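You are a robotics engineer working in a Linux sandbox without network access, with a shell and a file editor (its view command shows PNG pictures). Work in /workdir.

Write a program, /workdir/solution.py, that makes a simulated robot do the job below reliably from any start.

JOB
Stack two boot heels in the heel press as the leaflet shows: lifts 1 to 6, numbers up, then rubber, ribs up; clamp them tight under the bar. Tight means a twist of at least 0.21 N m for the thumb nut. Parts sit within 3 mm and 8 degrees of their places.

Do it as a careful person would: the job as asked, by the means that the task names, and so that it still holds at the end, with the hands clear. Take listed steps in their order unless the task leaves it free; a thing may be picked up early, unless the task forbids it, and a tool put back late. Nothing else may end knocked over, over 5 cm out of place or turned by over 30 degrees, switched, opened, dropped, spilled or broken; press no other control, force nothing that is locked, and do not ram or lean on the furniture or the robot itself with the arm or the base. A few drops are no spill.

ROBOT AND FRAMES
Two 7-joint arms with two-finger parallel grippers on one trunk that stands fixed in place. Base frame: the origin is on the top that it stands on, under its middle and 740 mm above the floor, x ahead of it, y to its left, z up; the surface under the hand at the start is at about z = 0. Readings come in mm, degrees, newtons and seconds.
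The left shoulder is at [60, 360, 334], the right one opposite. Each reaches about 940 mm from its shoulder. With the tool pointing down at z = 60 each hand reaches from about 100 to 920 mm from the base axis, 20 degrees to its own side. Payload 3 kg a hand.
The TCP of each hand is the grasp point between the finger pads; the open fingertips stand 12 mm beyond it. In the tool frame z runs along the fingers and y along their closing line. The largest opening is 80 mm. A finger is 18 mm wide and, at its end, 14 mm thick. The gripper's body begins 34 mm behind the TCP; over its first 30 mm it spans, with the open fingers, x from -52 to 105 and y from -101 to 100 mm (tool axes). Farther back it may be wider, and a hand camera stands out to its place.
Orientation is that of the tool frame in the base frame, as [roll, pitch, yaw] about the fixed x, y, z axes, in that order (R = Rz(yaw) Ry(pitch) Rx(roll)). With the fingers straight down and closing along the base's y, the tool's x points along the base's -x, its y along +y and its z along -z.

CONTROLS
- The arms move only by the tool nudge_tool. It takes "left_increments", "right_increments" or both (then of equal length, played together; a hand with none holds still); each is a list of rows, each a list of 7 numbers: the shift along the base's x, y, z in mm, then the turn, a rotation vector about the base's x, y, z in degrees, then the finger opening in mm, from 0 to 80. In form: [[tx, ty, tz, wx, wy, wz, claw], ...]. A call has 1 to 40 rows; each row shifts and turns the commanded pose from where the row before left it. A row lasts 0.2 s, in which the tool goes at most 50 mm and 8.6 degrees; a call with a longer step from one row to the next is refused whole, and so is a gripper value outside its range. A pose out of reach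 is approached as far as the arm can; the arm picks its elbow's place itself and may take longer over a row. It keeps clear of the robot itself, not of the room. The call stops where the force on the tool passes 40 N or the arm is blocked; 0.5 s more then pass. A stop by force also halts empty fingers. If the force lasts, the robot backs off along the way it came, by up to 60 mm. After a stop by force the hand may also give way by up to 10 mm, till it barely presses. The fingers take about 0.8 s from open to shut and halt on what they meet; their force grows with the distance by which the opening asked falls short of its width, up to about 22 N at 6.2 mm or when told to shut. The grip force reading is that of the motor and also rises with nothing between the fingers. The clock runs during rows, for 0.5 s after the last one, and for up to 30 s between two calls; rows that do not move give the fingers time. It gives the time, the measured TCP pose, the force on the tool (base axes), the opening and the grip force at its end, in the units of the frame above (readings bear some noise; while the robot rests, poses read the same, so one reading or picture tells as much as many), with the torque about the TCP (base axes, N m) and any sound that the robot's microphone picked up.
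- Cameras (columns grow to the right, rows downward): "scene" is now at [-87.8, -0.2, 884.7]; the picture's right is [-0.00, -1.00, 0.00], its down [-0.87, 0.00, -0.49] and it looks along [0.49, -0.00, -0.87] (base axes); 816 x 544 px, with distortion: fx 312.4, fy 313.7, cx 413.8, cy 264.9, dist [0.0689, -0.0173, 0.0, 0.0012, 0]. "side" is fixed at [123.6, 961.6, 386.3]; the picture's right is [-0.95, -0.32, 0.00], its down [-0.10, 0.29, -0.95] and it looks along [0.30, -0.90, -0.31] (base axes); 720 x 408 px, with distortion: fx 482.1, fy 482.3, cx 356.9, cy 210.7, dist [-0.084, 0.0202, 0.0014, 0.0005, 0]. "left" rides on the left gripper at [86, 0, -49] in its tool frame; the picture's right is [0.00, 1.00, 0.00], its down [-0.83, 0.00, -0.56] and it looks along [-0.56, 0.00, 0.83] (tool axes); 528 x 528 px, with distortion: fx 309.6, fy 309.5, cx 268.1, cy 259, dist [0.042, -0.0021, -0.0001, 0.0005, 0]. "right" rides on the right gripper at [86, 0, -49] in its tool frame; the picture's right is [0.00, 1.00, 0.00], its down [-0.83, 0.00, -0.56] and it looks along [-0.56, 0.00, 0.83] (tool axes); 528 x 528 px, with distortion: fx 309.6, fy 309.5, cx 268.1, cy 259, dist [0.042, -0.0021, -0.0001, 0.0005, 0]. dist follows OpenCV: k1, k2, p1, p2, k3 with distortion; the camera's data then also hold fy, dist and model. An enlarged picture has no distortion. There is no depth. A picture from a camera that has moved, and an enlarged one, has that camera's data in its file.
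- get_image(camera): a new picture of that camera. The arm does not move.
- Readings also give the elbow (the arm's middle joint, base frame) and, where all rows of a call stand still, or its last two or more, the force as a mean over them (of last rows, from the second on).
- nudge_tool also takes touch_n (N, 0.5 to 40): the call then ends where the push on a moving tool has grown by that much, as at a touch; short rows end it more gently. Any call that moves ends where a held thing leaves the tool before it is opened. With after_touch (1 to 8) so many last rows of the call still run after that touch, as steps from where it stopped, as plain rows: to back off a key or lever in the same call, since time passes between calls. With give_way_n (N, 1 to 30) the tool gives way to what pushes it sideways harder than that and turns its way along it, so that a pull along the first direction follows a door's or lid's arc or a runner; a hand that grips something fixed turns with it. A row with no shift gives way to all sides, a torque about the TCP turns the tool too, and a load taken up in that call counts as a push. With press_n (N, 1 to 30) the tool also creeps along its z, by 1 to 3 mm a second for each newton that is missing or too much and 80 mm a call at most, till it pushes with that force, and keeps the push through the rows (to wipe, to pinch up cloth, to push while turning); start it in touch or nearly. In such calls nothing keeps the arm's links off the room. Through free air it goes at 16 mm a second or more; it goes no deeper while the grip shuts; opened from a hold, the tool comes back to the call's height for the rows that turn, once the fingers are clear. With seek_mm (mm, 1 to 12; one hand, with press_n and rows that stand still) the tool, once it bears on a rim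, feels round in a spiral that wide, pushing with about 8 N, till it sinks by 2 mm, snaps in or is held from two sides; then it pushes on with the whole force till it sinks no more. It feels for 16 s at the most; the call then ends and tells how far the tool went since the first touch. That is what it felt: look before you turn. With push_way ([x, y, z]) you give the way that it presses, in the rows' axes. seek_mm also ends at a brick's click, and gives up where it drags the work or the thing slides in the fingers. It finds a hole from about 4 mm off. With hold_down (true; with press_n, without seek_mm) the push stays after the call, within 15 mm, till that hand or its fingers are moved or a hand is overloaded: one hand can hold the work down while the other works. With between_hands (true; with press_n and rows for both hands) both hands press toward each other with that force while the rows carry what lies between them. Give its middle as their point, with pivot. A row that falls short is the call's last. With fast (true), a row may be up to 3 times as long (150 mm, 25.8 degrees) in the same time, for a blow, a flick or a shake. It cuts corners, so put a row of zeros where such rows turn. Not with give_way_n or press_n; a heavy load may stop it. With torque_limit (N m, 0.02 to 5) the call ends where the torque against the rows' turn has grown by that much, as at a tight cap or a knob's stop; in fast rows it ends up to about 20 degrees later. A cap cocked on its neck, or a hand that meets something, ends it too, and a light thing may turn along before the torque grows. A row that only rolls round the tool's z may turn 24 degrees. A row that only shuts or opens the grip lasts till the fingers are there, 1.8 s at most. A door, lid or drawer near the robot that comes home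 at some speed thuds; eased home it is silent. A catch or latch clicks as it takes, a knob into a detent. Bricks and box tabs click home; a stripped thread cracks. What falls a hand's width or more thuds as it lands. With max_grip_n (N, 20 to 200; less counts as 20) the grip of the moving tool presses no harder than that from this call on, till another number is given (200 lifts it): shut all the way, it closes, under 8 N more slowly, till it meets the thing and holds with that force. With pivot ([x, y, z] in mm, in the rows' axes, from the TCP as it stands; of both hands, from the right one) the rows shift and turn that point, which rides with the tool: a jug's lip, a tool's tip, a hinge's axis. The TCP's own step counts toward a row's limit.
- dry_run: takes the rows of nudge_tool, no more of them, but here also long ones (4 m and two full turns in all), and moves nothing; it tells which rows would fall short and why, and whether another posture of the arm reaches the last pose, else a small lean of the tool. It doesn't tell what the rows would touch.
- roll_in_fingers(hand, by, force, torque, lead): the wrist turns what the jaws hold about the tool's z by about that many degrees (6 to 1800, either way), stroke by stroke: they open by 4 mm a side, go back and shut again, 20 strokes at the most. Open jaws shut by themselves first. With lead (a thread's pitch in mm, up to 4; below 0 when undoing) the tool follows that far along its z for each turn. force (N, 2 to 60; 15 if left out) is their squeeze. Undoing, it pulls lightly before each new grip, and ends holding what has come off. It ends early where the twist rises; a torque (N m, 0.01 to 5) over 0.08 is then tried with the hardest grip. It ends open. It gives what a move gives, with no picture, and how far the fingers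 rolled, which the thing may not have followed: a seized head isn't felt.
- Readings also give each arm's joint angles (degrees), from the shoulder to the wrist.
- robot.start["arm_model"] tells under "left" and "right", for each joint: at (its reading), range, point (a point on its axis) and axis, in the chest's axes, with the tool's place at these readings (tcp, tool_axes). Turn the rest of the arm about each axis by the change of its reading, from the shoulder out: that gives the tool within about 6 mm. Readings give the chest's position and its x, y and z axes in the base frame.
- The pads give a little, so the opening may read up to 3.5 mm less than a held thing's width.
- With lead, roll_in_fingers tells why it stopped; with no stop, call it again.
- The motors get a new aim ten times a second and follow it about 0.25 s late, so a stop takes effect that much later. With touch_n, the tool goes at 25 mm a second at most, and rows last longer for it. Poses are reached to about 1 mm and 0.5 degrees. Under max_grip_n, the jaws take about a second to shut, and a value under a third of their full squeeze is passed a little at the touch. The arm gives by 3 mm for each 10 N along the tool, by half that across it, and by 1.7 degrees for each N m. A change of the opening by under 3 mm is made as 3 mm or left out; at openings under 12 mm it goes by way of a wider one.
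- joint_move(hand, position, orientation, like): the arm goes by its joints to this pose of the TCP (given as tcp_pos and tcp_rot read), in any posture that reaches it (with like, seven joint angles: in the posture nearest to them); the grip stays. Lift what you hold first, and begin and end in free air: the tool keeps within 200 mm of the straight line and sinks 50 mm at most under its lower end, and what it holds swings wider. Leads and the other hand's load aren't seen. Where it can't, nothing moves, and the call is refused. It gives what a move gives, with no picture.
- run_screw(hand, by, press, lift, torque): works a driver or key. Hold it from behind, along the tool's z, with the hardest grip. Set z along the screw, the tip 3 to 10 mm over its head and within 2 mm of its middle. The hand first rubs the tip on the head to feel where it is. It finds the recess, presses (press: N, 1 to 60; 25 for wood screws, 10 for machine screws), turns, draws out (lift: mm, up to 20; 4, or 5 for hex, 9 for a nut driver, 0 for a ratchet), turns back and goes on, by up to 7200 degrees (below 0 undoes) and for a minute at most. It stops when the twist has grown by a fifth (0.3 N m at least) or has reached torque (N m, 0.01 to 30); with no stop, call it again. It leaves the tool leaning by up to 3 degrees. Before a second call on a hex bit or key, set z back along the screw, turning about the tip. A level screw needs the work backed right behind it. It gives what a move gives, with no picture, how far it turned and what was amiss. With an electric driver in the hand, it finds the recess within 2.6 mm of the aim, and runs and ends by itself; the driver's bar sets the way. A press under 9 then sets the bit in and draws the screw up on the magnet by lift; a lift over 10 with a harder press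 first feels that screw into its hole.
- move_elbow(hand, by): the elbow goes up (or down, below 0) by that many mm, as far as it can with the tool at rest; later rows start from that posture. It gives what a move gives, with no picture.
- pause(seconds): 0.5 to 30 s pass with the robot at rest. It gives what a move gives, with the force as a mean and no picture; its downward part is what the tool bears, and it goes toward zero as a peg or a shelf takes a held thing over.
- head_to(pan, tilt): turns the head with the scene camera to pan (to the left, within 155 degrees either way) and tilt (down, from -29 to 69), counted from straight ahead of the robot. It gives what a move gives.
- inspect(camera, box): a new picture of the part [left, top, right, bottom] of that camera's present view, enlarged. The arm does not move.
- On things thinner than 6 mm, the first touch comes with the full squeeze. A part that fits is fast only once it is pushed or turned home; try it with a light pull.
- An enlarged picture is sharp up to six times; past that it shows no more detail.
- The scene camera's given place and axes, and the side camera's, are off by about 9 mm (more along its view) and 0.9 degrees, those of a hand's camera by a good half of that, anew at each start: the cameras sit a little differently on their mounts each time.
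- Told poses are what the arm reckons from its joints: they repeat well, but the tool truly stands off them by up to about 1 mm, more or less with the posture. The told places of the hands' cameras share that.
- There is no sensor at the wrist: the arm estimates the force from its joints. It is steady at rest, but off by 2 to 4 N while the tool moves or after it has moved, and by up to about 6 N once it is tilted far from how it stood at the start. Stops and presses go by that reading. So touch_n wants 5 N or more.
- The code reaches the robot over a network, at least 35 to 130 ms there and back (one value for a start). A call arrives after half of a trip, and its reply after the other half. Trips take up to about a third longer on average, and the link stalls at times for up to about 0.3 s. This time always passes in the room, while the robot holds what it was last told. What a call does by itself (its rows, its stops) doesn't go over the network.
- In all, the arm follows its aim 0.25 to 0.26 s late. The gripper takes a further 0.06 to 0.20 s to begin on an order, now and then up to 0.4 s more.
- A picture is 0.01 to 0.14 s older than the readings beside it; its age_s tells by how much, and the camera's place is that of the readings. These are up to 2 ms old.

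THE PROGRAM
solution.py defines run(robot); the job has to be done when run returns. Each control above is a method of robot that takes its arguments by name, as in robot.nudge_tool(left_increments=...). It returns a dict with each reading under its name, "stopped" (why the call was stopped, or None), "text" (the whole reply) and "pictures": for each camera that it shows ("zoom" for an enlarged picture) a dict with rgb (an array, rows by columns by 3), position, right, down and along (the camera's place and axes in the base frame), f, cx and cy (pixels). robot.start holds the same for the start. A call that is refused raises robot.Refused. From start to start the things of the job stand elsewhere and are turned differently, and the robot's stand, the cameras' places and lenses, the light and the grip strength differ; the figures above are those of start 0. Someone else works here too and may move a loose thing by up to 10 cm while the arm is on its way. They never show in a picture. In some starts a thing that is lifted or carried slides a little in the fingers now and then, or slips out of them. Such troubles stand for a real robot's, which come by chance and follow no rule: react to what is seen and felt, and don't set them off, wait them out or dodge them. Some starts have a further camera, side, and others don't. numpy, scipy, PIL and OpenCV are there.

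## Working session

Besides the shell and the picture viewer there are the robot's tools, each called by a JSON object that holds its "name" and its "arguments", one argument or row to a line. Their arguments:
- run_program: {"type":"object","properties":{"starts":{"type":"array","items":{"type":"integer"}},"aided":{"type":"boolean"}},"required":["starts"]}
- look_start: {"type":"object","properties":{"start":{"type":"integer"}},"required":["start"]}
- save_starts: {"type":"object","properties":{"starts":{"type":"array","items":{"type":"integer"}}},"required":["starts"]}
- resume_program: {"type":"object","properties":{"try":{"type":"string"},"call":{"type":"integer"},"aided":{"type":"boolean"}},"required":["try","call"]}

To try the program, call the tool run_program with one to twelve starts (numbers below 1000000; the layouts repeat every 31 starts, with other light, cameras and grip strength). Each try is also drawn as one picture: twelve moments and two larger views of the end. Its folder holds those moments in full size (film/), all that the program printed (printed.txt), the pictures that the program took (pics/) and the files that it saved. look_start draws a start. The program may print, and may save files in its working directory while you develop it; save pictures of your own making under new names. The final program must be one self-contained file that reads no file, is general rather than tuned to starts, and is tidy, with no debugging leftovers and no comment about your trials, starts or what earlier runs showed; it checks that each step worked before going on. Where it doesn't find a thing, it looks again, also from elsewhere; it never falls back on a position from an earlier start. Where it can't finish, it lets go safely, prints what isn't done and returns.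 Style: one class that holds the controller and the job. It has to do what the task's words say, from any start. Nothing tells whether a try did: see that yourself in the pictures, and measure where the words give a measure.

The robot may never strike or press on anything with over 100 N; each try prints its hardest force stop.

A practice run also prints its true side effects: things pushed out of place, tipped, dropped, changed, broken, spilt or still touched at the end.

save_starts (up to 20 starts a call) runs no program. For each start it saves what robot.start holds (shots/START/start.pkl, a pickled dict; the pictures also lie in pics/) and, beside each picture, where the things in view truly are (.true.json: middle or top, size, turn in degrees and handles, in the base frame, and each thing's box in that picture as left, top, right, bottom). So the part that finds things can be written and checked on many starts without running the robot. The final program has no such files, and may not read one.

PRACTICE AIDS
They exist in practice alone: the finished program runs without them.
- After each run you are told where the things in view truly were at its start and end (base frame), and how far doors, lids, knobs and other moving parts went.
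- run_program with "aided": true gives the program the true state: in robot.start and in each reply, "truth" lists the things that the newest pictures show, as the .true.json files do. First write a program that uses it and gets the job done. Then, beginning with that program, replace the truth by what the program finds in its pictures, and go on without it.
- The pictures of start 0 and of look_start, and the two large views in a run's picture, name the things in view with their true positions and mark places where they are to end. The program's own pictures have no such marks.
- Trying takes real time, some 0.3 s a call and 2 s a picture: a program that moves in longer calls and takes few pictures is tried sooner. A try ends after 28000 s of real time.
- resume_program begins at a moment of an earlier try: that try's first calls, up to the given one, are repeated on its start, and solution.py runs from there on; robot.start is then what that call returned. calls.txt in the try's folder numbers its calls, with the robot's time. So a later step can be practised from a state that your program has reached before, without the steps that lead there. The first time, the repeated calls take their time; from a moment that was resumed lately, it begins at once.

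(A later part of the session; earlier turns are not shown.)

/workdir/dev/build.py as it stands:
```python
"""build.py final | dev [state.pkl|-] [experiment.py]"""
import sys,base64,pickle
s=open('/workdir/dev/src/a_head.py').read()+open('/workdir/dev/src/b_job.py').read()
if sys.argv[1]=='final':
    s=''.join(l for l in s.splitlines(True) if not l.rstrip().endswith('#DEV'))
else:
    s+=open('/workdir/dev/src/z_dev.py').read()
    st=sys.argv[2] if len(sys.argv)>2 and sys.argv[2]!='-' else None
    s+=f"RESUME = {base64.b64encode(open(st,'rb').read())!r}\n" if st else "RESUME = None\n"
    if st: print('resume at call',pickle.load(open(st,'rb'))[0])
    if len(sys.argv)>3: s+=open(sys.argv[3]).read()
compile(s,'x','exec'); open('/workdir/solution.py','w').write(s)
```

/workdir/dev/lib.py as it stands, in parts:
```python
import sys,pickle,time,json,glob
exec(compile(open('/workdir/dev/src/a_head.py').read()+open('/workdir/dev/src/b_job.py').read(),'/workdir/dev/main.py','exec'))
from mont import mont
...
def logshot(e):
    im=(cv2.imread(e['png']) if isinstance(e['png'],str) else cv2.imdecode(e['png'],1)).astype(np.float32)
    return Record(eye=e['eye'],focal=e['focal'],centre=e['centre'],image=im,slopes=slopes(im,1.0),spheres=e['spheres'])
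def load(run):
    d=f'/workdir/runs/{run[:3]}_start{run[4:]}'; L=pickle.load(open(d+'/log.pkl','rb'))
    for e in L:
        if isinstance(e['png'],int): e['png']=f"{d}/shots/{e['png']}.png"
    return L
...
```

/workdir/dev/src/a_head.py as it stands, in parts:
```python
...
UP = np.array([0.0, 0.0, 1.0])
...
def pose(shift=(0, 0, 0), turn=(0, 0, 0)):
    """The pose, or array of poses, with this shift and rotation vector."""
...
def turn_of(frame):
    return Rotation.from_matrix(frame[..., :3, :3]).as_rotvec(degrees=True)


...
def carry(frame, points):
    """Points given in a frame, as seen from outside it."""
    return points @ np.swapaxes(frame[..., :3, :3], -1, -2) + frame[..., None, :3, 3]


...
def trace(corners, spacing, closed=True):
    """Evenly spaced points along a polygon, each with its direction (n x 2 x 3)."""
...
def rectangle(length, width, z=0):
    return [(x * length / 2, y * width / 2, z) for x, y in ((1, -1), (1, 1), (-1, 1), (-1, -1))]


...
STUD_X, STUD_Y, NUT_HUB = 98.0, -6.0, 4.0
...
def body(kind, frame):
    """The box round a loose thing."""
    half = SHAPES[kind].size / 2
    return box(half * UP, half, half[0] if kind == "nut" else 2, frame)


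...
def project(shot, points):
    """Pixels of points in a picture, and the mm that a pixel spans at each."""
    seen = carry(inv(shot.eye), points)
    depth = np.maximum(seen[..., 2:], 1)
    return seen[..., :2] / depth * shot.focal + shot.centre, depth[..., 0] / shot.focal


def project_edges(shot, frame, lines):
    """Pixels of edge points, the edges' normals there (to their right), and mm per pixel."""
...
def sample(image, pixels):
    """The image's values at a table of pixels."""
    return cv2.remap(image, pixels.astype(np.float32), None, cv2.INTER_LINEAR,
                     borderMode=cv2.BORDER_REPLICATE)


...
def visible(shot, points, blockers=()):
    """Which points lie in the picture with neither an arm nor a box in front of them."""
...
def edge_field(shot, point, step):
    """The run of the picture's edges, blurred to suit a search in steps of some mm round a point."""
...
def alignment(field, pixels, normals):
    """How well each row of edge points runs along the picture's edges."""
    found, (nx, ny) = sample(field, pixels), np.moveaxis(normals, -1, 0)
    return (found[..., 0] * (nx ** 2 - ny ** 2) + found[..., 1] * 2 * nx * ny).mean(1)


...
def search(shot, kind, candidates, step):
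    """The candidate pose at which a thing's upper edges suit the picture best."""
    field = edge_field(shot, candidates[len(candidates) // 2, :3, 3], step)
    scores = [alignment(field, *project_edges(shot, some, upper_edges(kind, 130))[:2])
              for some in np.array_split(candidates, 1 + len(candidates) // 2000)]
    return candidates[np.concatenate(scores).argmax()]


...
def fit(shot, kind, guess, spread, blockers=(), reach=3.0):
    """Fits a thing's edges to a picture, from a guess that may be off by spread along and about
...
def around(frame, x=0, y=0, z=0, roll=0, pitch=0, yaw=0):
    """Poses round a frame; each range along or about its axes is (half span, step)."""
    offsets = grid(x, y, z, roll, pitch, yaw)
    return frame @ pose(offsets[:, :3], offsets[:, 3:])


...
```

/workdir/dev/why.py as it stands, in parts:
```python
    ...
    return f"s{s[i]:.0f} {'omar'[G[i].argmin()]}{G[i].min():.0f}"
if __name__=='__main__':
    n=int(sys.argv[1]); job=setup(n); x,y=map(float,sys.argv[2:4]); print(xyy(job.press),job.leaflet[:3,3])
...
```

```bash
cd /workdir/dev; cat > ph.py <<'EOF'
import sys; sys.path.insert(0,'/workdir/dev')
from lib import *
def series(run):
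    L=load(run); out={}
    for side in (1,-1):
        cur=None; rows=[]
        for e in L:
            if 'label' not in e or e['label'][0]!=side: continue
            _,label,tw,place,press=e['label']; s=logshot(e)
            if cur is None: cur=place; yaw=turn_of(press)[2]
            f=fit(s,'nut',search(s,'nut',around(cur,(4,.5),(4,.5),(1,.5)),1),(1,1,0.3,0,0,0)).frame; f[2,3]=place[2,3]; cur=f
            c=f[:3,3]
            fld=edge_field(s,c,1); ys=yaw+np.arange(-3,3.01,.1)
            def sc(y,dy):
                B=pose((c[0],c[1],61),y*UP)@pose((-side*STUD_X,dy,0)); l=trace(rectangle(228,34,12),1.5)
                l=l[visible(s,carry(B,l[:,0]),[body('nut',f)])]
                return alignment(fld,*project_edges(s,B[None],l)[:2])[0] if len(l)>10 else 0
            a=np.linspace(0,2*np.pi,720,endpoint=False); toward=np.arctan2(*(s.eye[:3,3]-c)[1::-1])
            w=np.clip(-np.cos(a-toward)-0.2,0,None)
            ring=lambda r: sample(s.image,project(s,np.c_[c[0]+r*np.cos(a),c[1]+r*np.sin(a),np.full(720,c[2]+14)][None])[0])[0]
            v=sum(np.log(ring(r)[:,0]+5)-np.log(ring(r)[:,2]+5) for r in np.arange(13.5,15.6,.25))
            v=v-cv2.GaussianBlur(np.r_[v,v,v][None],None,15)[0,720:1440]
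            z=(v*w*np.exp(-24j*a)).sum()
            rows.append((label,tw,np.degrees(np.angle(z))/24,abs(z),c[:2].copy(),e['state']))
        if rows:
            ph=np.unwrap([r[2] for r in rows],period=15); ph-=ph[0]
            out[side]=[(r[0],r[1],p,*r[3:]) for r,p in zip(rows,ph)]
    return out
if __name__=='__main__':
  for run in sys.argv[1:]:
    for side,rows in series(run).items():
        print(run,side,'moved',(rows[-1][4]-rows[0][4]).round(1))
        print(' '.join(('\n' if r[0]=='shut' else '')+f"{r[0]}:{r[2]:.1f}/{r[1]*100:.0f}" for r in rows))
EOF
python3 ph.py 059_100 059_111
```

```text
0
059_100 1 moved [-0.7 -3.5]
first:0.0/0 7.5x6:0.0/36 7.5x6:0.3/27 7.5x6:0.6/15 7.5x6:0.8/22 15x3:1.1/5 15x3:-0.2/37 15x3:-0.3/16 15x3:0.4/25 7.5x6:0.5/26 7.5x6:-0.1/34 22.5x2:1.9/22 22.5x2:2.0/31 22.5x2:3.1/31 22.5x2:3.1/20 2x22:3.6/22 2x22:3.7/21 2x22:4.0/17 roll:2.3/0 roll:3.2/0 roll:4.6/0 open:4.6/4 
shut:4.5/3 L45:4.4/-18 L40:4.5/-28 L35:4.1/-7 L30:3.8/0 L25:3.8/0 L20:4.0/2 L15:3.8/2 L10:3.7/-6 L5:3.6/-13 L0:3.2/-10 T3:3.1/16 T6:3.4/29 T9:3.5/3 T12:3.3/14 T15:3.3/31 T18:3.3/37 T21:3.8/21 T24:3.7/39 T27:3.5/24 T30:3.5/29 T33:3.5/30 T36:3.7/25 T39:3.8/22 T42:3.7/18 T45:3.6/29 T48:3.7/38 T51:4.1/46 T54:4.3/32 T57:4.2/25 T60:4.1/23 open:3.6/5 open:4.2/20 
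shut:4.2/11 L45:4.0/2 L40:3.8/-8 L35:3.6/-11 L30:3.2/1 L25:3.2/-3 L20:3.5/12 L15:3.3/23 L10:3.2/-33 L5:2.9/-8 L0:2.6/-8 T3:2.6/22 T6:2.7/10 T9:2.9/8 T12:2.7/11 T15:2.7/37 T18:3.0/52 T21:3.3/28 T24:3.1/31 T27:2.9/21 T30:3.0/11 T33:2.8/9 T36:3.3/8 T39:3.2/16 T42:3.3/-3 T45:3.2/40 T48:3.5/41 T51:2.5/31 T54:3.8/29 T57:3.6/20 T60:3.6/25 open:2.8/3 open:3.7/24 
shut:3.7/26 L45:3.4/-11 L40:3.4/-7 L35:3.0/-2 L30:2.9/0 L25:2.7/-6 L20:3.0/5 L15:2.7/9 L10:2.1/2 L5:2.6/-18 L0:2.2/-6 T3:2.3/42 T6:2.3/24 T9:2.3/16 T12:2.2/14 T15:2.3/32 T18:2.6/48 T21:2.8/34 T24:2.6/22 T27:2.5/25 T30:2.5/18 T33:2.6/26 T36:2.9/17 T39:2.8/10 T42:2.7/19 T45:2.8/57 T48:3.1/50 T51:3.2/28 T54:3.3/25 T57:3.1/19 T60:3.3/9 open:3.2/3
059_100 -1 moved [3.4 0.3]
first:0.0/0 7.5x6:0.1/9 7.5x6:0.3/24 7.5x6:0.4/22 7.5x6:0.4/19 15x3:0.9/14 15x3:1.2/25 15x3:1.6/17 15x3:2.4/9 7.5x6:2.6/27 7.5x6:2.7/25 22.5x2:3.0/23 22.5x2:3.6/33 22.5x2:3.7/23 22.5x2:4.2/28 2x22:4.4/28 2x22:4.6/31 2x22:4.8/27 open:5.0/-22 
shut:5.0/-26 L45:5.1/-19 L40:4.9/-39 L35:4.6/-44 L30:4.4/-34 L25:4.2/-39 L20:4.1/-42 L15:3.9/-13 L10:4.0/-9 L5:3.9/-28 L0:3.8/-15 T3:3.6/13 T6:3.7/9 T9:3.8/9 T12:3.7/23 T15:3.8/19 T18:3.7/14 T21:3.8/11 T24:3.9/7 T27:3.7/2 T30:4.0/4 T33:3.9/-7 T36:3.9/-3 T39:4.0/12 T42:4.1/19 T45:3.9/0 T48:4.1/-4 T51:4.2/4 T54:4.0/-5 T57:4.1/-9 T60:4.1/-7 open:4.1/-29 open:4.1/-16 
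shut:4.0/-21 L45:4.2/-7 L40:4.1/-21 L35:3.7/-30 L30:3.7/-19 L25:3.2/-24 L20:3.3/-16 L15:3.2/-11 L10:3.2/-21 L5:3.1/-39 L0:2.8/-26 T3:3.0/-13 T6:2.9/-7 T9:2.9/14 T12:3.0/19 T15:3.1/12 T18:3.1/15 T21:3.2/5 T24:3.0/-4 T27:3.1/6 T30:3.1/-2 T33:3.1/1 T36:3.0/-1 T39:3.2/20 T42:3.3/30 T45:3.4/22 T48:3.5/7 T51:3.3/10 T54:3.3/-1 T57:3.2/3 T60:3.4/7 open:3.3/-13 open:3.4/-14 
shut:3.4/5 L45:3.5/-14 L40:3.4/-26 L35:3.2/-38 L30:3.1/-24 L25:2.8/-22 L20:2.8/-14 L15:2.7/-5 L10:2.8/0 L5:2.3/-18 L0:2.2/-23 T3:2.4/-8 T6:2.2/2 T9:2.2/27 T12:2.4/24 T15:2.3/31 T18:2.4/28 T21:2.4/16 T24:2.4/24 T27:2.5/15 T30:2.5/-5 T33:2.6/-4 T36:2.5/-7 T39:2.6/12 T42:2.6/25 T45:2.7/28 T48:2.8/23 T51:2.7/27 T54:2.8/19 T57:2.8/2 T60:2.8/15 open:2.8/-5
059_111 1 moved [-21.3 -14.2]
first:0.0/0 7.5x6:0.3/20 7.5x6:0.5/12 7.5x6:0.8/23 7.5x6:1.0/15 15x3:1.5/22 15x3:4.5/12 15x3:4.3/20 15x3:4.8/19 7.5x6:4.9/30 7.5x6:7.9/26 22.5x2:6.2/16 22.5x2:6.3/26 22.5x2:10.3/24 22.5x2:8.0/27 2x22:8.1/22 2x22:1.2/34 2x22!:-6.1/1 roll:-5.7/0 roll:-8.3/0 roll:-8.1/0 open:-4.5/21 
shut:0.4/8 L45:-3.5/22 L40:0.3/2 L35:-5.0/20 L30:0.4/32 L25:-4.7/2 L20:-5.4/11 L15:-12.5/29 L10:-19.3/4 L5:-20.3/21 L0:-14.8/0 T3:-16.6/6 T6:-15.9/15 T9:-22.1/8 T12:-24.2/17 T15:-26.7/22 T18:-31.0/14 T21:-36.5/12 T24:-33.7/20 T27:-29.8/23 T30:-35.2/19 T33:-34.5/7 T36:-33.8/26 T39:-32.0/14 T42:-37.7/37 T45:-38.5/18 T48:-45.1/18 T51:-49.9/29 T54:-48.0/21 T57:-45.1/22 T60:-41.2/35 open:-39.9/18 open:-46.6/2 
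shut:-51.1/1 L45:-57.0/8 L40:-52.4/3 L35:-50.4/11 L30:-44.7/13 L25:-48.7/22 L20:-56.0/11 L15:-56.3/26 L10:-52.0/3 L5:-59.3/1 L0:-61.9/1 T3:-61.9/6 T6:-57.6/9 T9:-59.8/13 T12:-64.0/3 T15:-67.8/11 T18:-62.5/12 T21:-66.5/-2 T24:-62.3/-3 T27:-67.8/8 T30:-69.3/29 T33:-76.3/0 T36:-78.4/5 T39:-81.0/10 T42:-88.4/13 T45:-94.9/-1 T48:-93.0/0 T51:-87.7/12 T54:-92.6/16 T57:-99.9/20 T60:-94.3/38 open:-92.5/13 open:-90.7/21 
shut:-90.1/21 L45:-94.4/7 L40:-91.6/11 L35:-91.1/12 L30:-84.6/14 L25:-85.7/12 L20:-91.7/19 L15:-94.6/9 L10:-91.7/4 L5:-91.8/13 L0:-89.4/22 T3:-92.7/-2 T6:-86.5/-8 T9:-91.9/5 T12:-91.4/10 T15:-89.8/15 T18:-85.1/31 T21:-85.9/9 T24:-93.2/7 T27:-100.2/19 T30:-105.6/20 T33:-112.9/16 T36:-108.2/10 T39:-107.1/10 T42:-102.1/7 T45:-108.1/8 T48:-111.9/16 T51:-115.8/17 T54:-109.4/1 T57:-116.1/17 T60:-110.0/21 open:-110.0/20
```

```bash
cd /workdir/dev; N=../runs/059_start111/notes.txt; n=$(grep -n "checkpoint" $N | tail -1 | cut -d: -f1); tail -n +$n $N | grep -v "w 3[56]" | head -60 | cut -c1-150 | awk 'NR<8 || NR%2==0 || /stopp/'
```

```text
[489] checkpoint 3
[492]   fit#67 press at [222.2  92.1  -0. ] d [-1.  -0.3 -0.  -0.   0.   0.4] seen 0.29 match 0.98 holes 0.00
[492]   fit#67 bar at [216.6  93.2  61. ] d [-2.   0.  -0.  -0.   0.   0.5] seen 0.57 match 0.79 holes 0.23
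[493] strokes 1 right 3.02 120 120 [0. 0. 0.]
[494]   fit#68 nut at [214.1  -5.9  72.8] d [ 0.2 -0.8 -0.2 -0.  -0.   0. ] seen 1.00 match 0.97 holes 1.00
[494] nut [ 0.15  0.2  -0.23] -0.37
[500]     nudge r t917 [214.6  -5.6  88.4] q [  65    5    2  158   -1   16 -161]  F [0.8 1.1 1.1] w 29.00 
[501]     nudge r t919 [215.   -7.   87.9] q [  68    5   -1  158    1   16 -118]  F [ 3.5 -2.   2.4] w 29.30 
[506]     nudge r t926 [214.8  -6.9  87.7] q [  65    5    2  158   -1   16 -116]  F [ 1.6 -2.4  0.1] w 29.30 
[511]     nudge r t934 [215.2  -6.8  87.8] q [  61    5    5  158   -1   16 -116]  F [ 1.1 -5.4  2. ] w 29.30 
[516]     nudge r t941 [214.6  -6.9  87.7] q [  59    6    7  158   -3   16 -114]  F [ 2.7 -4.7  3.1] w 29.30 
[521]     nudge r t947 [215.   -7.   87.7] q [  56    6   10  158   -3   16 -115]  F [-0.3 -4.1  1.8] w 29.30 
[526]     nudge r t954 [214.7  -7.   87.6] q [  54    6   12  158   -4   16 -114]  F [ 2.7 -5.   4.3] w 29.30 
[531]     nudge r t960 [214.7  -6.8  87.7] q [  51    6   14  158   -4   16 -114]  F [ 0.8 -4.3  3.2] w 29.00 
[536]     nudge r t967 [214.8  -7.2  87.8] q [  49    6   16  158   -5   16 -114]  F [ 3.6 -4.6  2.5] w 29.00 
[541]     nudge r t974 [215.   -7.2  87.6] q [  47    6   18  158   -6   16 -113]  F [ 1.3 -3.2  2.1] w 29.00 
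[546]     nudge r t981 [215.2  -7.1  87.3] q [  45    6   20  158   -7   16 -112]  F [ 6.  -2.4  1.9] w 29.00 
[551]     nudge r t988 [214.9  -7.   87.8] q [  43    6   22  158   -7   17 -112]  F [ 3.2 -4.6  2.7] w 29.00 
[556]     nudge r t994 [215.2  -7.2  87.8] q [  41    6   23  158   -8   16 -112]  F [ 3.3 -3.6  1.3] w 29.00 
[561]     nudge r t1000 [215.2  -7.4  87.6] q [  40    6   24  158   -9   17 -111]  F [ 3.7 -3.4  2.8] w 29.00 
[566]     nudge r t1007 [215.5  -7.4  87.8] q [  38    6   26  158   -9   17 -111]  F [ 5.1 -5.6  2.3] w 28.70 
[571]     nudge r t1018 [215.4  -7.5  88.2] q [  36    6   27  158   -9   17 -112]  F [ 4.5 -4.6  2.3] w 28.70 
[576]     nudge r t1028 [217.2  -7.4  88.8] q [  35    6   28  158  -11   17 -111]  F [10.3 -5.8  5.5] w 28.10 
[580]     nudge r t1033 [212.7  -2.2  88.5] q [  29    7   35  158  -14   16 -152]  F [-6.   9.8  5.5] w 28.70 
[581]     nudge r t1037 [216.9  -5.3  88.6] q [  32    6   31  158  -12   16 -125]  F [1.2 1.1 2.3] w 0.00 stopped in row 15 (right hand): the held th
[585]     roll_ r t1042 [213.8  -0.1  89.3] q [  28    7   36  157  -14   18 -151]  F [0.7 1.7 1.5] w 0.00 the jaws are shut, and hold nothing
[591]     roll_ r t1050 [213.9  -2.9  87.3] q [  28    7   35  158  -15   17 -150]  F [0.8 1.7 3.9] w 0.00 the jaws are shut, and hold nothing
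[596]     nudge r t1055 [215.5  -6.   88.9] q [  34    6   30  158  -10   16 -105]  F [ 4.  -2.8  2. ] w 0.00 
[600]     nudge r t1057 [214.   -6.3  88.2] q [  32    6   31  158  -11   16 -114]  F [ 0.1 -0.7  1.2] w 0.00 
[604]     nudge r t1059 [214.2  -6.2  88.2] q [  31    6   33  158  -12   16 -123]  F [0.5 2.7 0.6] w 0.00 
[608]     nudge r t1060 [214.1  -6.2  88.1] q [  29    7   34  158  -13   16 -133]  F [1.8 0.5 3.4] w 0.00 
[612]     nudge r t1062 [214.   -6.1  88. ] q [  27    7   36  158  -14   16 -142]  F [1.1 0.1 2.4] w 0.00 
[616]     nudge r t1064 [213.6  -6.   87.9] q [  26    7   37  158  -15   17 -152]  F [ 0.8 -0.8  1.2] w 0.00 
[620]     nudge r t1066 [213.9  -6.1  88.7] q [  26    7   37  158  -14   17 -146]  F [0.8 1.3 0.8] w 0.00 
[624]     nudge r t1068 [213.8  -6.   88.3] q [  27    7   36  158  -14   17 -140]  F [1.  0.8 3. ] w 0.00 
```

```bash
cd /workdir/dev; rm -rf src_bak7; cp -r src src_bak7; python3 build.py dev
```

```text
(no output)
```

{"name": "run_program", "arguments": {
  "starts": [120,121,122,127,141,145,148,129,134,136,143,154]
}}

```text
start 120: the program ran to its end; ended at 1639 s after 948 calls; force stops 0; side effects: none; picture: runs/060_start120/film.png
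truly, at the start (base frame, mm): heel press middle [233.0, 309.0, 44.0], turned -78.0 degrees; heel lift middle [243.0, 592.0, 4.0], turned -112.0 degrees; heel lift middle [331.0, -40.0, 4.0], turned -89.0 degrees; heel lift middle [260.0, 106.0, 4.0], turned -107.0 degrees; heel lift middle [352.0, 462.0, 4.0], turned -95.0 degrees; heel lift middle [147.0, 52.0, 4.0], turned -100.0 degrees; heel lift middle [479.0, 601.0, 4.0], turned -89.0 degrees; heel lift middle [355.0, 131.0, 4.0], turned -81.0 degrees; heel lift middle [202.0, 505.0, 4.0], turned -114.0 degrees; heel lift middle [473.0, 199.0, 4.0], turned -88.0 degrees; heel lift middle [347.0, 595.0, 4.0], turned -62.0 degrees; heel lift middle [466.0, 475.0, 4.0], turned -106.0 degrees; heel lift middle [440.0, 122.0, 4.0], turned -122.0 degrees; rubber top piece middle [479.0, 380.0, 3.0], turned -74.0 degrees; rubber top piece middle [370.0, 39.0, 3.0], turned -125.0 degrees; clamp bar middle [365.0, 299.0, 6.0], turned -98.0 degrees
truly, at the end (base frame, mm): heel press middle [232.0, 308.0, 44.0], turned -79.0 degrees; heel lift middle [230.0, 351.0, 17.0], turned -79.0 degrees; heel lift middle [245.0, 267.0, 17.0], turned -79.0 degrees; heel lift middle [244.0, 267.0, 24.0], turned -79.0 degrees; heel lift middle [227.0, 351.0, 24.0], turned -79.0 degrees; heel lift middle [242.0, 267.0, 31.0], turned -79.0 degrees; heel lift middle [226.0, 350.0, 31.0], turned -79.0 degrees; heel lift middle [240.0, 267.0, 38.0], turned -79.0 degrees; heel lift middle [224.0, 350.0, 38.0], turned -79.0 degrees; heel lift middle [239.0, 267.0, 45.0], turned -79.0 degrees; heel lift middle [223.0, 349.0, 45.0], turned -79.0 degrees; heel lift middle [222.0, 349.0, 52.0], turned -79.0 degrees; heel lift middle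 [238.0, 266.0, 52.0], turned -79.0 degrees; rubber top piece middle [221.0, 349.0, 58.0], turned -79.0 degrees; rubber top piece middle [236.0, 266.0, 58.0], turned -79.0 degrees; clamp bar middle [227.0, 307.0, 67.0], turned 101.0 degrees
Both heels are stacked and clamped.
placed 17
calls 948 pictures 152 real 1856 cpu 102 MB 266

start 121: the program ran to its end; ended at 1396 s after 785 calls; force stops 0; side effects: none; picture: runs/060_start121/film.png
truly, at the start (base frame, mm): heel press middle [254.0, 88.0, 44.0], turned -76.0 degrees; heel lift middle [229.0, 364.0, 4.0], turned -112.0 degrees; heel lift middle [442.0, -166.0, 4.0], turned -71.0 degrees; heel lift middle [235.0, -92.0, 4.0], turned -85.0 degrees; heel lift middle [354.0, 290.0, 4.0], turned -98.0 degrees; heel lift middle [178.0, -171.0, 4.0], turned -95.0 degrees; heel lift middle [446.0, 420.0, 4.0], turned -103.0 degrees; heel lift middle [327.0, -102.0, 4.0], turned -92.0 degrees; heel lift middle [196.0, 268.0, 4.0], turned -98.0 degrees; heel lift middle [495.0, 51.0, 4.0], turned -95.0 degrees; heel lift middle [328.0, 402.0, 4.0], turned -61.0 degrees; heel lift middle [488.0, 283.0, 4.0], turned -113.0 degrees; heel lift middle [463.0, -69.0, 4.0], turned -126.0 degrees; rubber top piece middle [453.0, 179.0, 3.0], turned -93.0 degrees; rubber top piece middle [328.0, -215.0, 3.0], turned -69.0 degrees; clamp bar middle [370.0, 108.0, 6.0], turned -94.0 degrees
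truly, at the end (base frame, mm): heel press middle [251.0, 86.0, 44.0], turned -76.0 degrees; heel lift middle [245.0, 129.0, 17.0], turned -76.0 degrees; heel lift middle [266.0, 47.0, 17.0], turned -76.0 degrees; heel lift middle [265.0, 47.0, 24.0], turned -76.0 degrees; heel lift middle [244.0, 128.0, 24.0], turned -76.0 degrees; heel lift middle [263.0, 46.0, 31.0], turned -76.0 degrees; heel lift middle [242.0, 128.0, 31.0], turned -75.0 degrees; heel lift middle [262.0, 46.0, 38.0], turned -76.0 degrees; heel lift middle [241.0, 127.0, 38.0], turned -76.0 degrees; heel lift middle [260.0, 45.0, 45.0], turned -76.0 degrees; heel lift middle [239.0, 127.0, 45.0], turned -76.0 degrees; heel lift middle [238.0, 126.0, 52.0], turned -75.0 degrees; heel lift middle [259.0, 45.0, 52.0], turned -75.0 degrees; rubber top piece middle [237.0, 126.0, 58.0], turned -76.0 degrees; rubber top piece middle [258.0, 44.0, 58.0], turned -75.0 degrees; clamp bar middle [246.0, 84.0, 67.0], turned -76.0 degrees
Both heels are stacked and clamped.
placed 17
calls 785 pictures 141 real 1789 cpu 78 MB 249

start 122: the program ran to its end; ended at 1336 s after 758 calls; force stops 0; side effects: none; picture: runs/060_start122/film.png
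truly, at the start (base frame, mm): heel press middle [233.0, 86.0, 44.0], turned -83.0 degrees; heel lift middle [213.0, 365.0, 4.0], turned -90.0 degrees; heel lift middle [423.0, -180.0, 4.0], turned -76.0 degrees; heel lift middle [243.0, -92.0, 4.0], turned -75.0 degrees; heel lift middle [346.0, 274.0, 4.0], turned -92.0 degrees; heel lift middle [132.0, -98.0, 4.0], turned -75.0 degrees; heel lift middle [520.0, 324.0, 4.0], turned -87.0 degrees; heel lift middle [339.0, -83.0, 4.0], turned -90.0 degrees; heel lift middle [229.0, 294.0, 4.0], turned -83.0 degrees; heel lift middle [438.0, 44.0, 4.0], turned -96.0 degrees; heel lift middle [447.0, 368.0, 4.0], turned -83.0 degrees; heel lift middle [328.0, 356.0, 4.0], turned -115.0 degrees; heel lift middle [424.0, -38.0, 4.0], turned -112.0 degrees; rubber top piece middle [422.0, 263.0, 3.0], turned -80.0 degrees; rubber top piece middle [237.0, -204.0, 3.0], turned -114.0 degrees; clamp bar middle [342.0, 112.0, 6.0], turned -83.0 degrees
truly, at the end (base frame, mm): heel press middle [231.0, 85.0, 44.0], turned -84.0 degrees; heel lift middle [231.0, 128.0, 17.0], turned -83.0 degrees; heel lift middle [241.0, 43.0, 17.0], turned -84.0 degrees; heel lift middle [239.0, 44.0, 24.0], turned -83.0 degrees; heel lift middle [230.0, 128.0, 24.0], turned -83.0 degrees; heel lift middle [237.0, 43.0, 31.0], turned -83.0 degrees; heel lift middle [228.0, 127.0, 31.0], turned -83.0 degrees; heel lift middle [236.0, 43.0, 38.0], turned -83.0 degrees; heel lift middle [226.0, 127.0, 38.0], turned -83.0 degrees; heel lift middle [234.0, 43.0, 45.0], turned -83.0 degrees; heel lift middle [225.0, 127.0, 45.0], turned -83.0 degrees; heel lift middle [224.0, 126.0, 52.0], turned -84.0 degrees; heel lift middle [233.0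, 43.0, 52.0], turned -83.0 degrees; rubber top piece middle [222.0, 126.0, 58.0], turned -84.0 degrees; rubber top piece middle [232.0, 42.0, 58.0], turned -84.0 degrees; clamp bar middle [226.0, 84.0, 67.0], turned -84.0 degrees
Both heels are stacked and clamped.
placed 17
calls 758 pictures 139 real 1557 cpu 80 MB 246

start 127: the program ran to its end; ended at 2003 s after 1201 calls; force stops 0; side effects: none; picture: runs/060_start127/film.png
truly, at the start (base frame, mm): heel press middle [230.0, 288.0, 44.0], turned -89.0 degrees; heel lift middle [156.0, 509.0, 4.0], turned -94.0 degrees; heel lift middle [499.0, 48.0, 4.0], turned -85.0 degrees; heel lift middle [249.0, 114.0, 4.0], turned -88.0 degrees; heel lift middle [340.0, 485.0, 4.0], turned -108.0 degrees; heel lift middle [135.0, 41.0, 4.0], turned -104.0 degrees; heel lift middle [440.0, 566.0, 4.0], turned -102.0 degrees; heel lift middle [326.0, 127.0, 4.0], turned -100.0 degrees; heel lift middle [257.0, 509.0, 4.0], turned -82.0 degrees; heel lift middle [465.0, 188.0, 4.0], turned -95.0 degrees; heel lift middle [339.0, 570.0, 4.0], turned -73.0 degrees; heel lift middle [462.0, 470.0, 4.0], turned -86.0 degrees; heel lift middle [423.0, 105.0, 4.0], turned -94.0 degrees; rubber top piece middle [439.0, 358.0, 3.0], turned -101.0 degrees; rubber top piece middle [367.0, 24.0, 3.0], turned -55.0 degrees; clamp bar middle [327.0, 299.0, 6.0], turned -84.0 degrees
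truly, at the end (base frame, mm): heel press middle [230.0, 286.0, 44.0], turned -90.0 degrees; heel lift middle [235.0, 329.0, 17.0], turned -90.0 degrees; heel lift middle [235.0, 245.0, 17.0], turned -90.0 degrees; heel lift middle [234.0, 245.0, 24.0], turned -90.0 degrees; heel lift middle [233.0, 329.0, 24.0], turned -90.0 degrees; heel lift middle [231.0, 329.0, 31.0], turned -89.0 degrees; heel lift middle [230.0, 245.0, 38.0], turned -90.0 degrees; heel lift middle [230.0, 329.0, 38.0], turned -89.0 degrees; heel lift middle [229.0, 245.0, 45.0], turned -90.0 degrees; heel lift middle [228.0, 329.0, 45.0], turned -90.0 degrees; heel lift middle [227.0, 329.0, 52.0], turned -90.0 degrees; heel lift middle [228.0, 245.0, 52.0], turned -90.0 degrees; rubber top piece middle [226.0, 329.0, 58.0], turned -90.0 degrees; rubber top piece middle [226.0, 245.0, 58.0], turned -90.0 degrees; clamp bar middle [225.0, 287.0, 67.0], turned 90.0 degrees; thumb nut middle [225.0, 188.0, 80.0], turned 108.0 degrees
Both heels are stacked and clamped.
placed 17
calls 1201 pictures 174 real 2390 cpu 95 MB 269

start 141: the program ran to its end; ended at 1823 s after 1107 calls; force stops 0; side effects: none; picture: runs/060_start141/film.png
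truly, at the start (base frame, mm): heel press middle [221.0, 312.0, 44.0], turned -103.0 degrees; heel lift middle [140.0, 550.0, 4.0], turned -99.0 degrees; heel lift middle [468.0, 31.0, 4.0], turned -82.0 degrees; heel lift middle [224.0, 104.0, 4.0], turned -93.0 degrees; heel lift middle [338.0, 482.0, 4.0], turned -90.0 degrees; heel lift middle [257.0, -11.0, 4.0], turned -73.0 degrees; heel lift middle [433.0, 558.0, 4.0], turned -101.0 degrees; heel lift middle [349.0, 120.0, 4.0], turned -98.0 degrees; heel lift middle [244.0, 514.0, 4.0], turned -60.0 degrees; heel lift middle [485.0, 228.0, 4.0], turned -108.0 degrees; heel lift middle [332.0, 602.0, 4.0], turned -114.0 degrees; heel lift middle [448.0, 456.0, 4.0], turned -105.0 degrees; heel lift middle [461.0, 120.0, 4.0], turned -82.0 degrees; rubber top piece middle [499.0, 356.0, 3.0], turned -86.0 degrees; rubber top piece middle [340.0, -2.0, 3.0], turned -117.0 degrees; clamp bar middle [341.0, 279.0, 6.0], turned -83.0 degrees
truly, at the end (base frame, mm): heel press middle [234.0, 290.0, 44.0], turned -93.0 degrees; heel lift middle [242.0, 332.0, 17.0], turned -93.0 degrees; heel lift middle [237.0, 247.0, 17.0], turned -95.0 degrees; heel lift middle [235.0, 248.0, 24.0], turned -93.0 degrees; heel lift middle [240.0, 332.0, 24.0], turned -92.0 degrees; heel lift middle [234.0, 248.0, 31.0], turned -93.0 degrees; heel lift middle [238.0, 332.0, 31.0], turned -93.0 degrees; heel lift middle [232.0, 248.0, 38.0], turned -93.0 degrees; heel lift middle [237.0, 332.0, 38.0], turned -93.0 degrees; heel lift middle [231.0, 248.0, 45.0], turned -93.0 degrees; heel lift middle [235.0, 332.0, 45.0], turned -93.0 degrees; heel lift middle [234.0, 332.0, 52.0], turned -93.0 degrees; heel lift middle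 [230.0, 249.0, 52.0], turned -93.0 degrees; rubber top piece middle [233.0, 332.0, 58.0], turned -93.0 degrees; rubber top piece middle [228.0, 248.0, 58.0], turned -93.0 degrees; clamp bar middle [229.0, 291.0, 67.0], turned -93.0 degrees
Trying again: a finger met something beside the lift 4.
Trying again: the lift 6 slipped out of the fingers.
Trying again: the right hand did not get there (out of reach).
Both heels are stacked and clamped.
placed 17
calls 1107 pictures 178 real 2182 cpu 119 MB 269

start 145: the program ran to its end; ended at 1732 s after 1025 calls; force stops 0; side effects: none; picture: runs/060_start145/film.png
truly, at the start (base frame, mm): heel press middle [255.0, 289.0, 44.0], turned -89.0 degrees; heel lift middle [159.0, 515.0, 4.0], turned -130.0 degrees; heel lift middle [453.0, -16.0, 4.0], turned -101.0 degrees; heel lift middle [156.0, 173.0, 4.0], turned -85.0 degrees; heel lift middle [356.0, 476.0, 4.0], turned -98.0 degrees; heel lift middle [246.0, 43.0, 4.0], turned -125.0 degrees; heel lift middle [432.0, 598.0, 4.0], turned -68.0 degrees; heel lift middle [333.0, 107.0, 4.0], turned -72.0 degrees; heel lift middle [261.0, 477.0, 4.0], turned -101.0 degrees; heel lift middle [444.0, 235.0, 4.0], turned -78.0 degrees; heel lift middle [337.0, 569.0, 4.0], turned -89.0 degrees; heel lift middle [453.0, 465.0, 4.0], turned -90.0 degrees; heel lift middle [448.0, 161.0, 4.0], turned -113.0 degrees; rubber top piece middle [481.0, 392.0, 3.0], turned -72.0 degrees; rubber top piece middle [331.0, 9.0, 3.0], turned -73.0 degrees; clamp bar middle [375.0, 282.0, 6.0], turned -89.0 degrees
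truly, at the end (base frame, mm): heel press middle [254.0, 286.0, 44.0], turned -89.0 degrees; heel lift middle [259.0, 327.0, 17.0], turned -89.0 degrees; heel lift middle [260.0, 245.0, 17.0], turned -88.0 degrees; heel lift middle [259.0, 245.0, 24.0], turned -88.0 degrees; heel lift middle [257.0, 328.0, 24.0], turned -89.0 degrees; heel lift middle [257.0, 244.0, 31.0], turned -88.0 degrees; heel lift middle [256.0, 328.0, 31.0], turned -89.0 degrees; heel lift middle [256.0, 245.0, 38.0], turned -88.0 degrees; heel lift middle [254.0, 328.0, 38.0], turned -89.0 degrees; heel lift middle [254.0, 244.0, 45.0], turned -88.0 degrees; heel lift middle [252.0, 328.0, 45.0], turned -89.0 degrees; heel lift middle [251.0, 328.0, 52.0], turned -89.0 degrees; heel lift middle [253.0, 244.0, 52.0], turned -88.0 degrees; rubber top piece middle [250.0, 328.0, 58.0], turned -89.0 degrees; rubber top piece middle [251.0, 244.0, 58.0], turned -88.0 degrees; clamp bar middle [249.0, 285.0, 67.0], turned 91.0 degrees
Both heels are stacked and clamped.
placed 17
calls 1025 pictures 162 real 2097 cpu 92 MB 287

start 148: the program ran to its end; ended at 1902 s after 1082 calls; force stops 0; side effects: none; picture: runs/060_start148/film.png
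truly, at the start (base frame, mm): heel press middle [219.0, 299.0, 44.0], turned -87.0 degrees; heel lift middle [131.0, 489.0, 4.0], turned -89.0 degrees; heel lift middle [429.0, 0.0, 4.0], turned -109.0 degrees; heel lift middle [220.0, 118.0, 4.0], turned -99.0 degrees; heel lift middle [337.0, 488.0, 4.0], turned -109.0 degrees; heel lift middle [236.0, -15.0, 4.0], turned -95.0 degrees; heel lift middle [496.0, 557.0, 4.0], turned -123.0 degrees; heel lift middle [348.0, 131.0, 4.0], turned -105.0 degrees; heel lift middle [234.0, 493.0, 4.0], turned -84.0 degrees; heel lift middle [477.0, 225.0, 4.0], turned -93.0 degrees; heel lift middle [363.0, 609.0, 4.0], turned -77.0 degrees; heel lift middle [466.0, 461.0, 4.0], turned -119.0 degrees; heel lift middle [476.0, 103.0, 4.0], turned -95.0 degrees; rubber top piece middle [463.0, 372.0, 3.0], turned -73.0 degrees; rubber top piece middle [307.0, 11.0, 3.0], turned -91.0 degrees; clamp bar middle [375.0, 315.0, 6.0], turned -86.0 degrees
truly, at the end (base frame, mm): heel press middle [218.0, 298.0, 44.0], turned -88.0 degrees; heel lift middle [221.0, 341.0, 17.0], turned -88.0 degrees; heel lift middle [224.0, 257.0, 17.0], turned -88.0 degrees; heel lift middle [223.0, 257.0, 24.0], turned -87.0 degrees; heel lift middle [220.0, 340.0, 24.0], turned -88.0 degrees; heel lift middle [221.0, 256.0, 31.0], turned -87.0 degrees; heel lift middle [219.0, 340.0, 31.0], turned -88.0 degrees; heel lift middle [220.0, 256.0, 38.0], turned -88.0 degrees; heel lift middle [216.0, 340.0, 38.0], turned -88.0 degrees; heel lift middle [219.0, 256.0, 45.0], turned -88.0 degrees; heel lift middle [215.0, 340.0, 45.0], turned -88.0 degrees; heel lift middle [214.0, 340.0, 52.0], turned -88.0 degrees; heel lift middle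 [217.0, 257.0, 52.0], turned -88.0 degrees; rubber top piece middle [213.0, 340.0, 58.0], turned -88.0 degrees; rubber top piece middle [216.0, 256.0, 58.0], turned -88.0 degrees; clamp bar middle [213.0, 298.0, 67.0], turned -88.0 degrees
Trying again: the fingers did not close on the lift 1.
Trying again: no clear way for the left arm.
Trying again: the rubber slipped out of the fingers.
Both heels are stacked and clamped.
placed 17
calls 1082 pictures 195 real 2104 cpu 170 MB 348

start 129: the program ran to its end; ended at 1506 s after 874 calls; force stops 0; side effects: none; picture: runs/060_start129/film.png
truly, at the start (base frame, mm): heel press middle [226.0, 108.0, 44.0], turned -119.0 degrees; heel lift middle [184.0, 382.0, 4.0], turned -119.0 degrees; heel lift middle [415.0, -238.0, 4.0], turned -78.0 degrees; heel lift middle [262.0, -65.0, 4.0], turned -91.0 degrees; heel lift middle [331.0, 292.0, 4.0], turned -96.0 degrees; heel lift middle [170.0, -147.0, 4.0], turned -110.0 degrees; heel lift middle [419.0, 368.0, 4.0], turned -135.0 degrees; heel lift middle [356.0, -98.0, 4.0], turned -86.0 degrees; heel lift middle [188.0, 280.0, 4.0], turned -109.0 degrees; heel lift middle [482.0, 22.0, 4.0], turned -69.0 degrees; heel lift middle [304.0, 399.0, 4.0], turned -99.0 degrees; heel lift middle [499.0, 269.0, 4.0], turned -98.0 degrees; heel lift middle [445.0, -64.0, 4.0], turned -109.0 degrees; rubber top piece middle [422.0, 263.0, 3.0], turned -72.0 degrees; rubber top piece middle [286.0, -180.0, 3.0], turned -105.0 degrees; clamp bar middle [366.0, 88.0, 6.0], turned -86.0 degrees
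truly, at the end (base frame, mm): heel press middle [226.0, 108.0, 44.0], turned -119.0 degrees; heel lift middle [250.0, 143.0, 17.0], turned -119.0 degrees; heel lift middle [210.0, 68.0, 17.0], turned -119.0 degrees; heel lift middle [208.0, 69.0, 24.0], turned -119.0 degrees; heel lift middle [249.0, 143.0, 24.0], turned -119.0 degrees; heel lift middle [207.0, 70.0, 31.0], turned -119.0 degrees; heel lift middle [248.0, 144.0, 31.0], turned -119.0 degrees; heel lift middle [205.0, 71.0, 38.0], turned -119.0 degrees; heel lift middle [246.0, 145.0, 38.0], turned -119.0 degrees; heel lift middle [205.0, 72.0, 45.0], turned -119.0 degrees; heel lift middle [245.0, 146.0, 45.0], turned -119.0 degrees; heel lift middle [244.0, 147.0, 52.0], turned -119.0 degrees; heel lift middle [204.0, 73.0, 52.0], turned -119.0 degrees; rubber top piece middle [243.0, 147.0, 58.0], turned -119.0 degrees; rubber top piece middle [203.0, 73.0, 58.0], turned -119.0 degrees; clamp bar middle [221.0, 111.0, 67.0], turned -119.0 degrees
Both heels are stacked and clamped.
placed 17
calls 874 pictures 147 real 1922 cpu 89 MB 246

start 134: the program ran to its end; ended at 1938 s after 1107 calls; force stops 0; side effects: none; picture: runs/060_start134/film.png
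truly, at the start (base frame, mm): heel press middle [244.0, 401.0, 44.0], turned -101.0 degrees; heel lift middle [169.0, 694.0, 4.0], turned -125.0 degrees; heel lift middle [471.0, 150.0, 4.0], turned -86.0 degrees; heel lift middle [208.0, 233.0, 4.0], turned -95.0 degrees; heel lift middle [330.0, 601.0, 4.0], turned -93.0 degrees; heel lift middle [210.0, 152.0, 4.0], turned -112.0 degrees; heel lift middle [457.0, 665.0, 4.0], turned -105.0 degrees; heel lift middle [322.0, 198.0, 4.0], turned -88.0 degrees; heel lift middle [192.0, 574.0, 4.0], turned -89.0 degrees; heel lift middle [458.0, 313.0, 4.0], turned -93.0 degrees; heel lift middle [279.0, 708.0, 4.0], turned -49.0 degrees; heel lift middle [482.0, 556.0, 4.0], turned -72.0 degrees; heel lift middle [466.0, 238.0, 4.0], turned -74.0 degrees; rubber top piece middle [482.0, 486.0, 3.0], turned -83.0 degrees; rubber top piece middle [343.0, 103.0, 3.0], turned -70.0 degrees; clamp bar middle [362.0, 382.0, 6.0], turned -94.0 degrees
truly, at the end (base frame, mm): heel press middle [244.0, 402.0, 44.0], turned -100.0 degrees; heel lift middle [256.0, 442.0, 17.0], turned -100.0 degrees; heel lift middle [241.0, 360.0, 17.0], turned -100.0 degrees; heel lift middle [239.0, 359.0, 24.0], turned -101.0 degrees; heel lift middle [254.0, 442.0, 24.0], turned -100.0 degrees; heel lift middle [237.0, 360.0, 31.0], turned -100.0 degrees; heel lift middle [253.0, 443.0, 31.0], turned -100.0 degrees; heel lift middle [236.0, 360.0, 38.0], turned -100.0 degrees; heel lift middle [251.0, 443.0, 38.0], turned -100.0 degrees; heel lift middle [235.0, 361.0, 45.0], turned -101.0 degrees; heel lift middle [250.0, 443.0, 45.0], turned -100.0 degrees; heel lift middle [249.0, 443.0, 52.0], turned -100.0 degrees; heel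 lift middle [234.0, 361.0, 52.0], turned -100.0 degrees; rubber top piece middle [248.0, 443.0, 58.0], turned -100.0 degrees; rubber top piece middle [233.0, 361.0, 58.0], turned -100.0 degrees; clamp bar middle [238.0, 402.0, 67.0], turned 80.0 degrees
Trying again: the lift 4 does not lie as it did.
Trying again: the right hand did not get there (out of reach).
Both heels are stacked and clamped.
placed 17
calls 1107 pictures 178 real 2208 cpu 153 MB 299

start 136: the program ran to its end; ended at 2609 s after 1407 calls; force stops 0; side effects: none; picture: runs/060_start136/film.png
truly, at the start (base frame, mm): heel press middle [261.0, 97.0, 44.0], turned -88.0 degrees; heel lift middle [178.0, 403.0, 4.0], turned -74.0 degrees; heel lift middle [496.0, -181.0, 4.0], turned -121.0 degrees; heel lift middle [225.0, -72.0, 4.0], turned -106.0 degrees; heel lift middle [347.0, 283.0, 4.0], turned -65.0 degrees; heel lift middle [114.0, -113.0, 4.0], turned -62.0 degrees; heel lift middle [473.0, 387.0, 4.0], turned -85.0 degrees; heel lift middle [321.0, -65.0, 4.0], turned -84.0 degrees; heel lift middle [148.0, 239.0, 4.0], turned -97.0 degrees; heel lift middle [452.0, 0.0, 4.0], turned -128.0 degrees; heel lift middle [257.0, 314.0, 4.0], turned -79.0 degrees; heel lift middle [475.0, 279.0, 4.0], turned -108.0 degrees; heel lift middle [416.0, -80.0, 4.0], turned -100.0 degrees; rubber top piece middle [422.0, 187.0, 3.0], turned -95.0 degrees; rubber top piece middle [242.0, -188.0, 3.0], turned -64.0 degrees; clamp bar middle [346.0, 97.0, 6.0], turned -90.0 degrees
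truly, at the end (base frame, mm): heel press middle [260.0, 96.0, 44.0], turned -88.0 degrees; heel lift middle [264.0, 138.0, 17.0], turned -88.0 degrees; heel lift middle [267.0, 55.0, 17.0], turned -88.0 degrees; heel lift middle [264.0, 54.0, 24.0], turned -89.0 degrees; heel lift middle [262.0, 138.0, 24.0], turned -88.0 degrees; heel lift middle [264.0, 55.0, 31.0], turned -88.0 degrees; heel lift middle [261.0, 139.0, 31.0], turned -88.0 degrees; heel lift middle [262.0, 55.0, 38.0], turned -88.0 degrees; heel lift middle [259.0, 139.0, 38.0], turned -88.0 degrees; heel lift middle [261.0, 55.0, 45.0], turned -88.0 degrees; heel lift middle [258.0, 139.0, 45.0], turned -88.0 degrees; heel lift middle [256.0, 139.0, 52.0], turned -88.0 degrees; heel lift middle [259.0, 55.0, 52.0], turned -88.0 degrees; rubber top piece middle [255.0, 139.0, 58.0], turned -88.0 degrees; rubber top piece middle [258.0, 55.0, 58.0], turned -88.0 degrees; clamp bar middle [255.0, 96.0, 67.0], turned -88.0 degrees
Trying again: neither hand gets at the lift 1.
Trying again: neither hand gets at the lift 1.
Trying again: the lift 2 does not lie as it did.
Trying again: the nut or the press has shifted.
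Both heels are stacked and clamped.
placed 17
calls 1407 pictures 308 real 3047 cpu 577 MB 539

start 143: the program ran to its end; ended at 1744 s after 990 calls; force stops 0; side effects: none; picture: runs/060_start143/film.png
truly, at the start (base frame, mm): heel press middle [235.0, 293.0, 44.0], turned -104.0 degrees; heel lift middle [242.0, 606.0, 4.0], turned -61.0 degrees; heel lift middle [418.0, -26.0, 4.0], turned -101.0 degrees; heel lift middle [219.0, 122.0, 4.0], turned -95.0 degrees; heel lift middle [347.0, 478.0, 4.0], turned -86.0 degrees; heel lift middle [156.0, 45.0, 4.0], turned -87.0 degrees; heel lift middle [434.0, 593.0, 4.0], turned -95.0 degrees; heel lift middle [346.0, 106.0, 4.0], turned -91.0 degrees; heel lift middle [182.0, 496.0, 4.0], turned -112.0 degrees; heel lift middle [479.0, 237.0, 4.0], turned -124.0 degrees; heel lift middle [261.0, 502.0, 4.0], turned -94.0 degrees; heel lift middle [468.0, 477.0, 4.0], turned -95.0 degrees; heel lift middle [415.0, 82.0, 4.0], turned -91.0 degrees; rubber top piece middle [439.0, 377.0, 3.0], turned -85.0 degrees; rubber top piece middle [295.0, 7.0, 3.0], turned -58.0 degrees; clamp bar middle [360.0, 316.0, 6.0], turned -82.0 degrees
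truly, at the end (base frame, mm): heel press middle [241.0, 283.0, 44.0], turned -101.0 degrees; heel lift middle [254.0, 323.0, 17.0], turned -101.0 degrees; heel lift middle [238.0, 242.0, 17.0], turned -101.0 degrees; heel lift middle [237.0, 241.0, 24.0], turned -101.0 degrees; heel lift middle [252.0, 324.0, 24.0], turned -101.0 degrees; heel lift middle [235.0, 241.0, 31.0], turned -101.0 degrees; heel lift middle [250.0, 324.0, 31.0], turned -101.0 degrees; heel lift middle [234.0, 242.0, 38.0], turned -101.0 degrees; heel lift middle [249.0, 325.0, 38.0], turned -101.0 degrees; heel lift middle [232.0, 242.0, 45.0], turned -101.0 degrees; heel lift middle [248.0, 325.0, 45.0], turned -101.0 degrees; heel lift middle [247.0, 325.0, 52.0], turned -101.0 degrees; heel lift middle [231.0, 242.0, 52.0], turned -101.0 degrees; rubber top piece middle [245.0, 326.0, 58.0], turned -100.0 degrees; rubber top piece middle [229.0, 242.0, 58.0], turned -101.0 degrees; clamp bar middle [235.0, 283.0, 67.0], turned -101.0 degrees
Trying again: the lift 6 slipped out of the fingers.
Both heels are stacked and clamped.
placed 17
calls 990 pictures 165 real 2147 cpu 107 MB 272

start 154: the program ran to its end; ended at 1944 s after 1111 calls; force stops 0; side effects: none; picture: runs/060_start154/film.png
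truly, at the start (base frame, mm): heel press middle [237.0, 411.0, 44.0], turned -100.0 degrees; heel lift middle [151.0, 692.0, 4.0], turned -121.0 degrees; heel lift middle [431.0, 137.0, 4.0], turned -95.0 degrees; heel lift middle [252.0, 220.0, 4.0], turned -90.0 degrees; heel lift middle [330.0, 598.0, 4.0], turned -101.0 degrees; heel lift middle [124.0, 215.0, 4.0], turned -88.0 degrees; heel lift middle [424.0, 701.0, 4.0], turned -117.0 degrees; heel lift middle [330.0, 208.0, 4.0], turned -94.0 degrees; heel lift middle [159.0, 588.0, 4.0], turned -67.0 degrees; heel lift middle [416.0, 321.0, 4.0], turned -107.0 degrees; heel lift middle [333.0, 719.0, 4.0], turned -97.0 degrees; heel lift middle [441.0, 603.0, 4.0], turned -90.0 degrees; heel lift middle [416.0, 227.0, 4.0], turned -75.0 degrees; rubber top piece middle [474.0, 518.0, 3.0], turned -119.0 degrees; rubber top piece middle [312.0, 79.0, 3.0], turned -86.0 degrees; clamp bar middle [341.0, 398.0, 6.0], turned -92.0 degrees
truly, at the end (base frame, mm): heel press middle [238.0, 409.0, 44.0], turned -100.0 degrees; heel lift middle [250.0, 450.0, 17.0], turned -100.0 degrees; heel lift middle [236.0, 366.0, 17.0], turned -101.0 degrees; heel lift middle [234.0, 366.0, 24.0], turned -100.0 degrees; heel lift middle [248.0, 450.0, 24.0], turned -100.0 degrees; heel lift middle [232.0, 367.0, 31.0], turned -100.0 degrees; heel lift middle [248.0, 450.0, 31.0], turned -100.0 degrees; heel lift middle [231.0, 368.0, 38.0], turned -100.0 degrees; heel lift middle [246.0, 450.0, 38.0], turned -100.0 degrees; heel lift middle [230.0, 368.0, 45.0], turned -100.0 degrees; heel lift middle [244.0, 451.0, 45.0], turned -100.0 degrees; heel lift middle [243.0, 451.0, 52.0], turned -100.0 degrees; heel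 lift middle [229.0, 368.0, 52.0], turned -100.0 degrees; rubber top piece middle [242.0, 451.0, 58.0], turned -99.0 degrees; rubber top piece middle [227.0, 369.0, 58.0], turned -100.0 degrees; clamp bar middle [233.0, 410.0, 67.0], turned 80.0 degrees
Trying again: no clear way for the right arm.
Trying again: the right hand did not get there (out of reach).
Both heels are stacked and clamped.
placed 17
calls 1111 pictures 179 real 2299 cpu 175 MB 286
```

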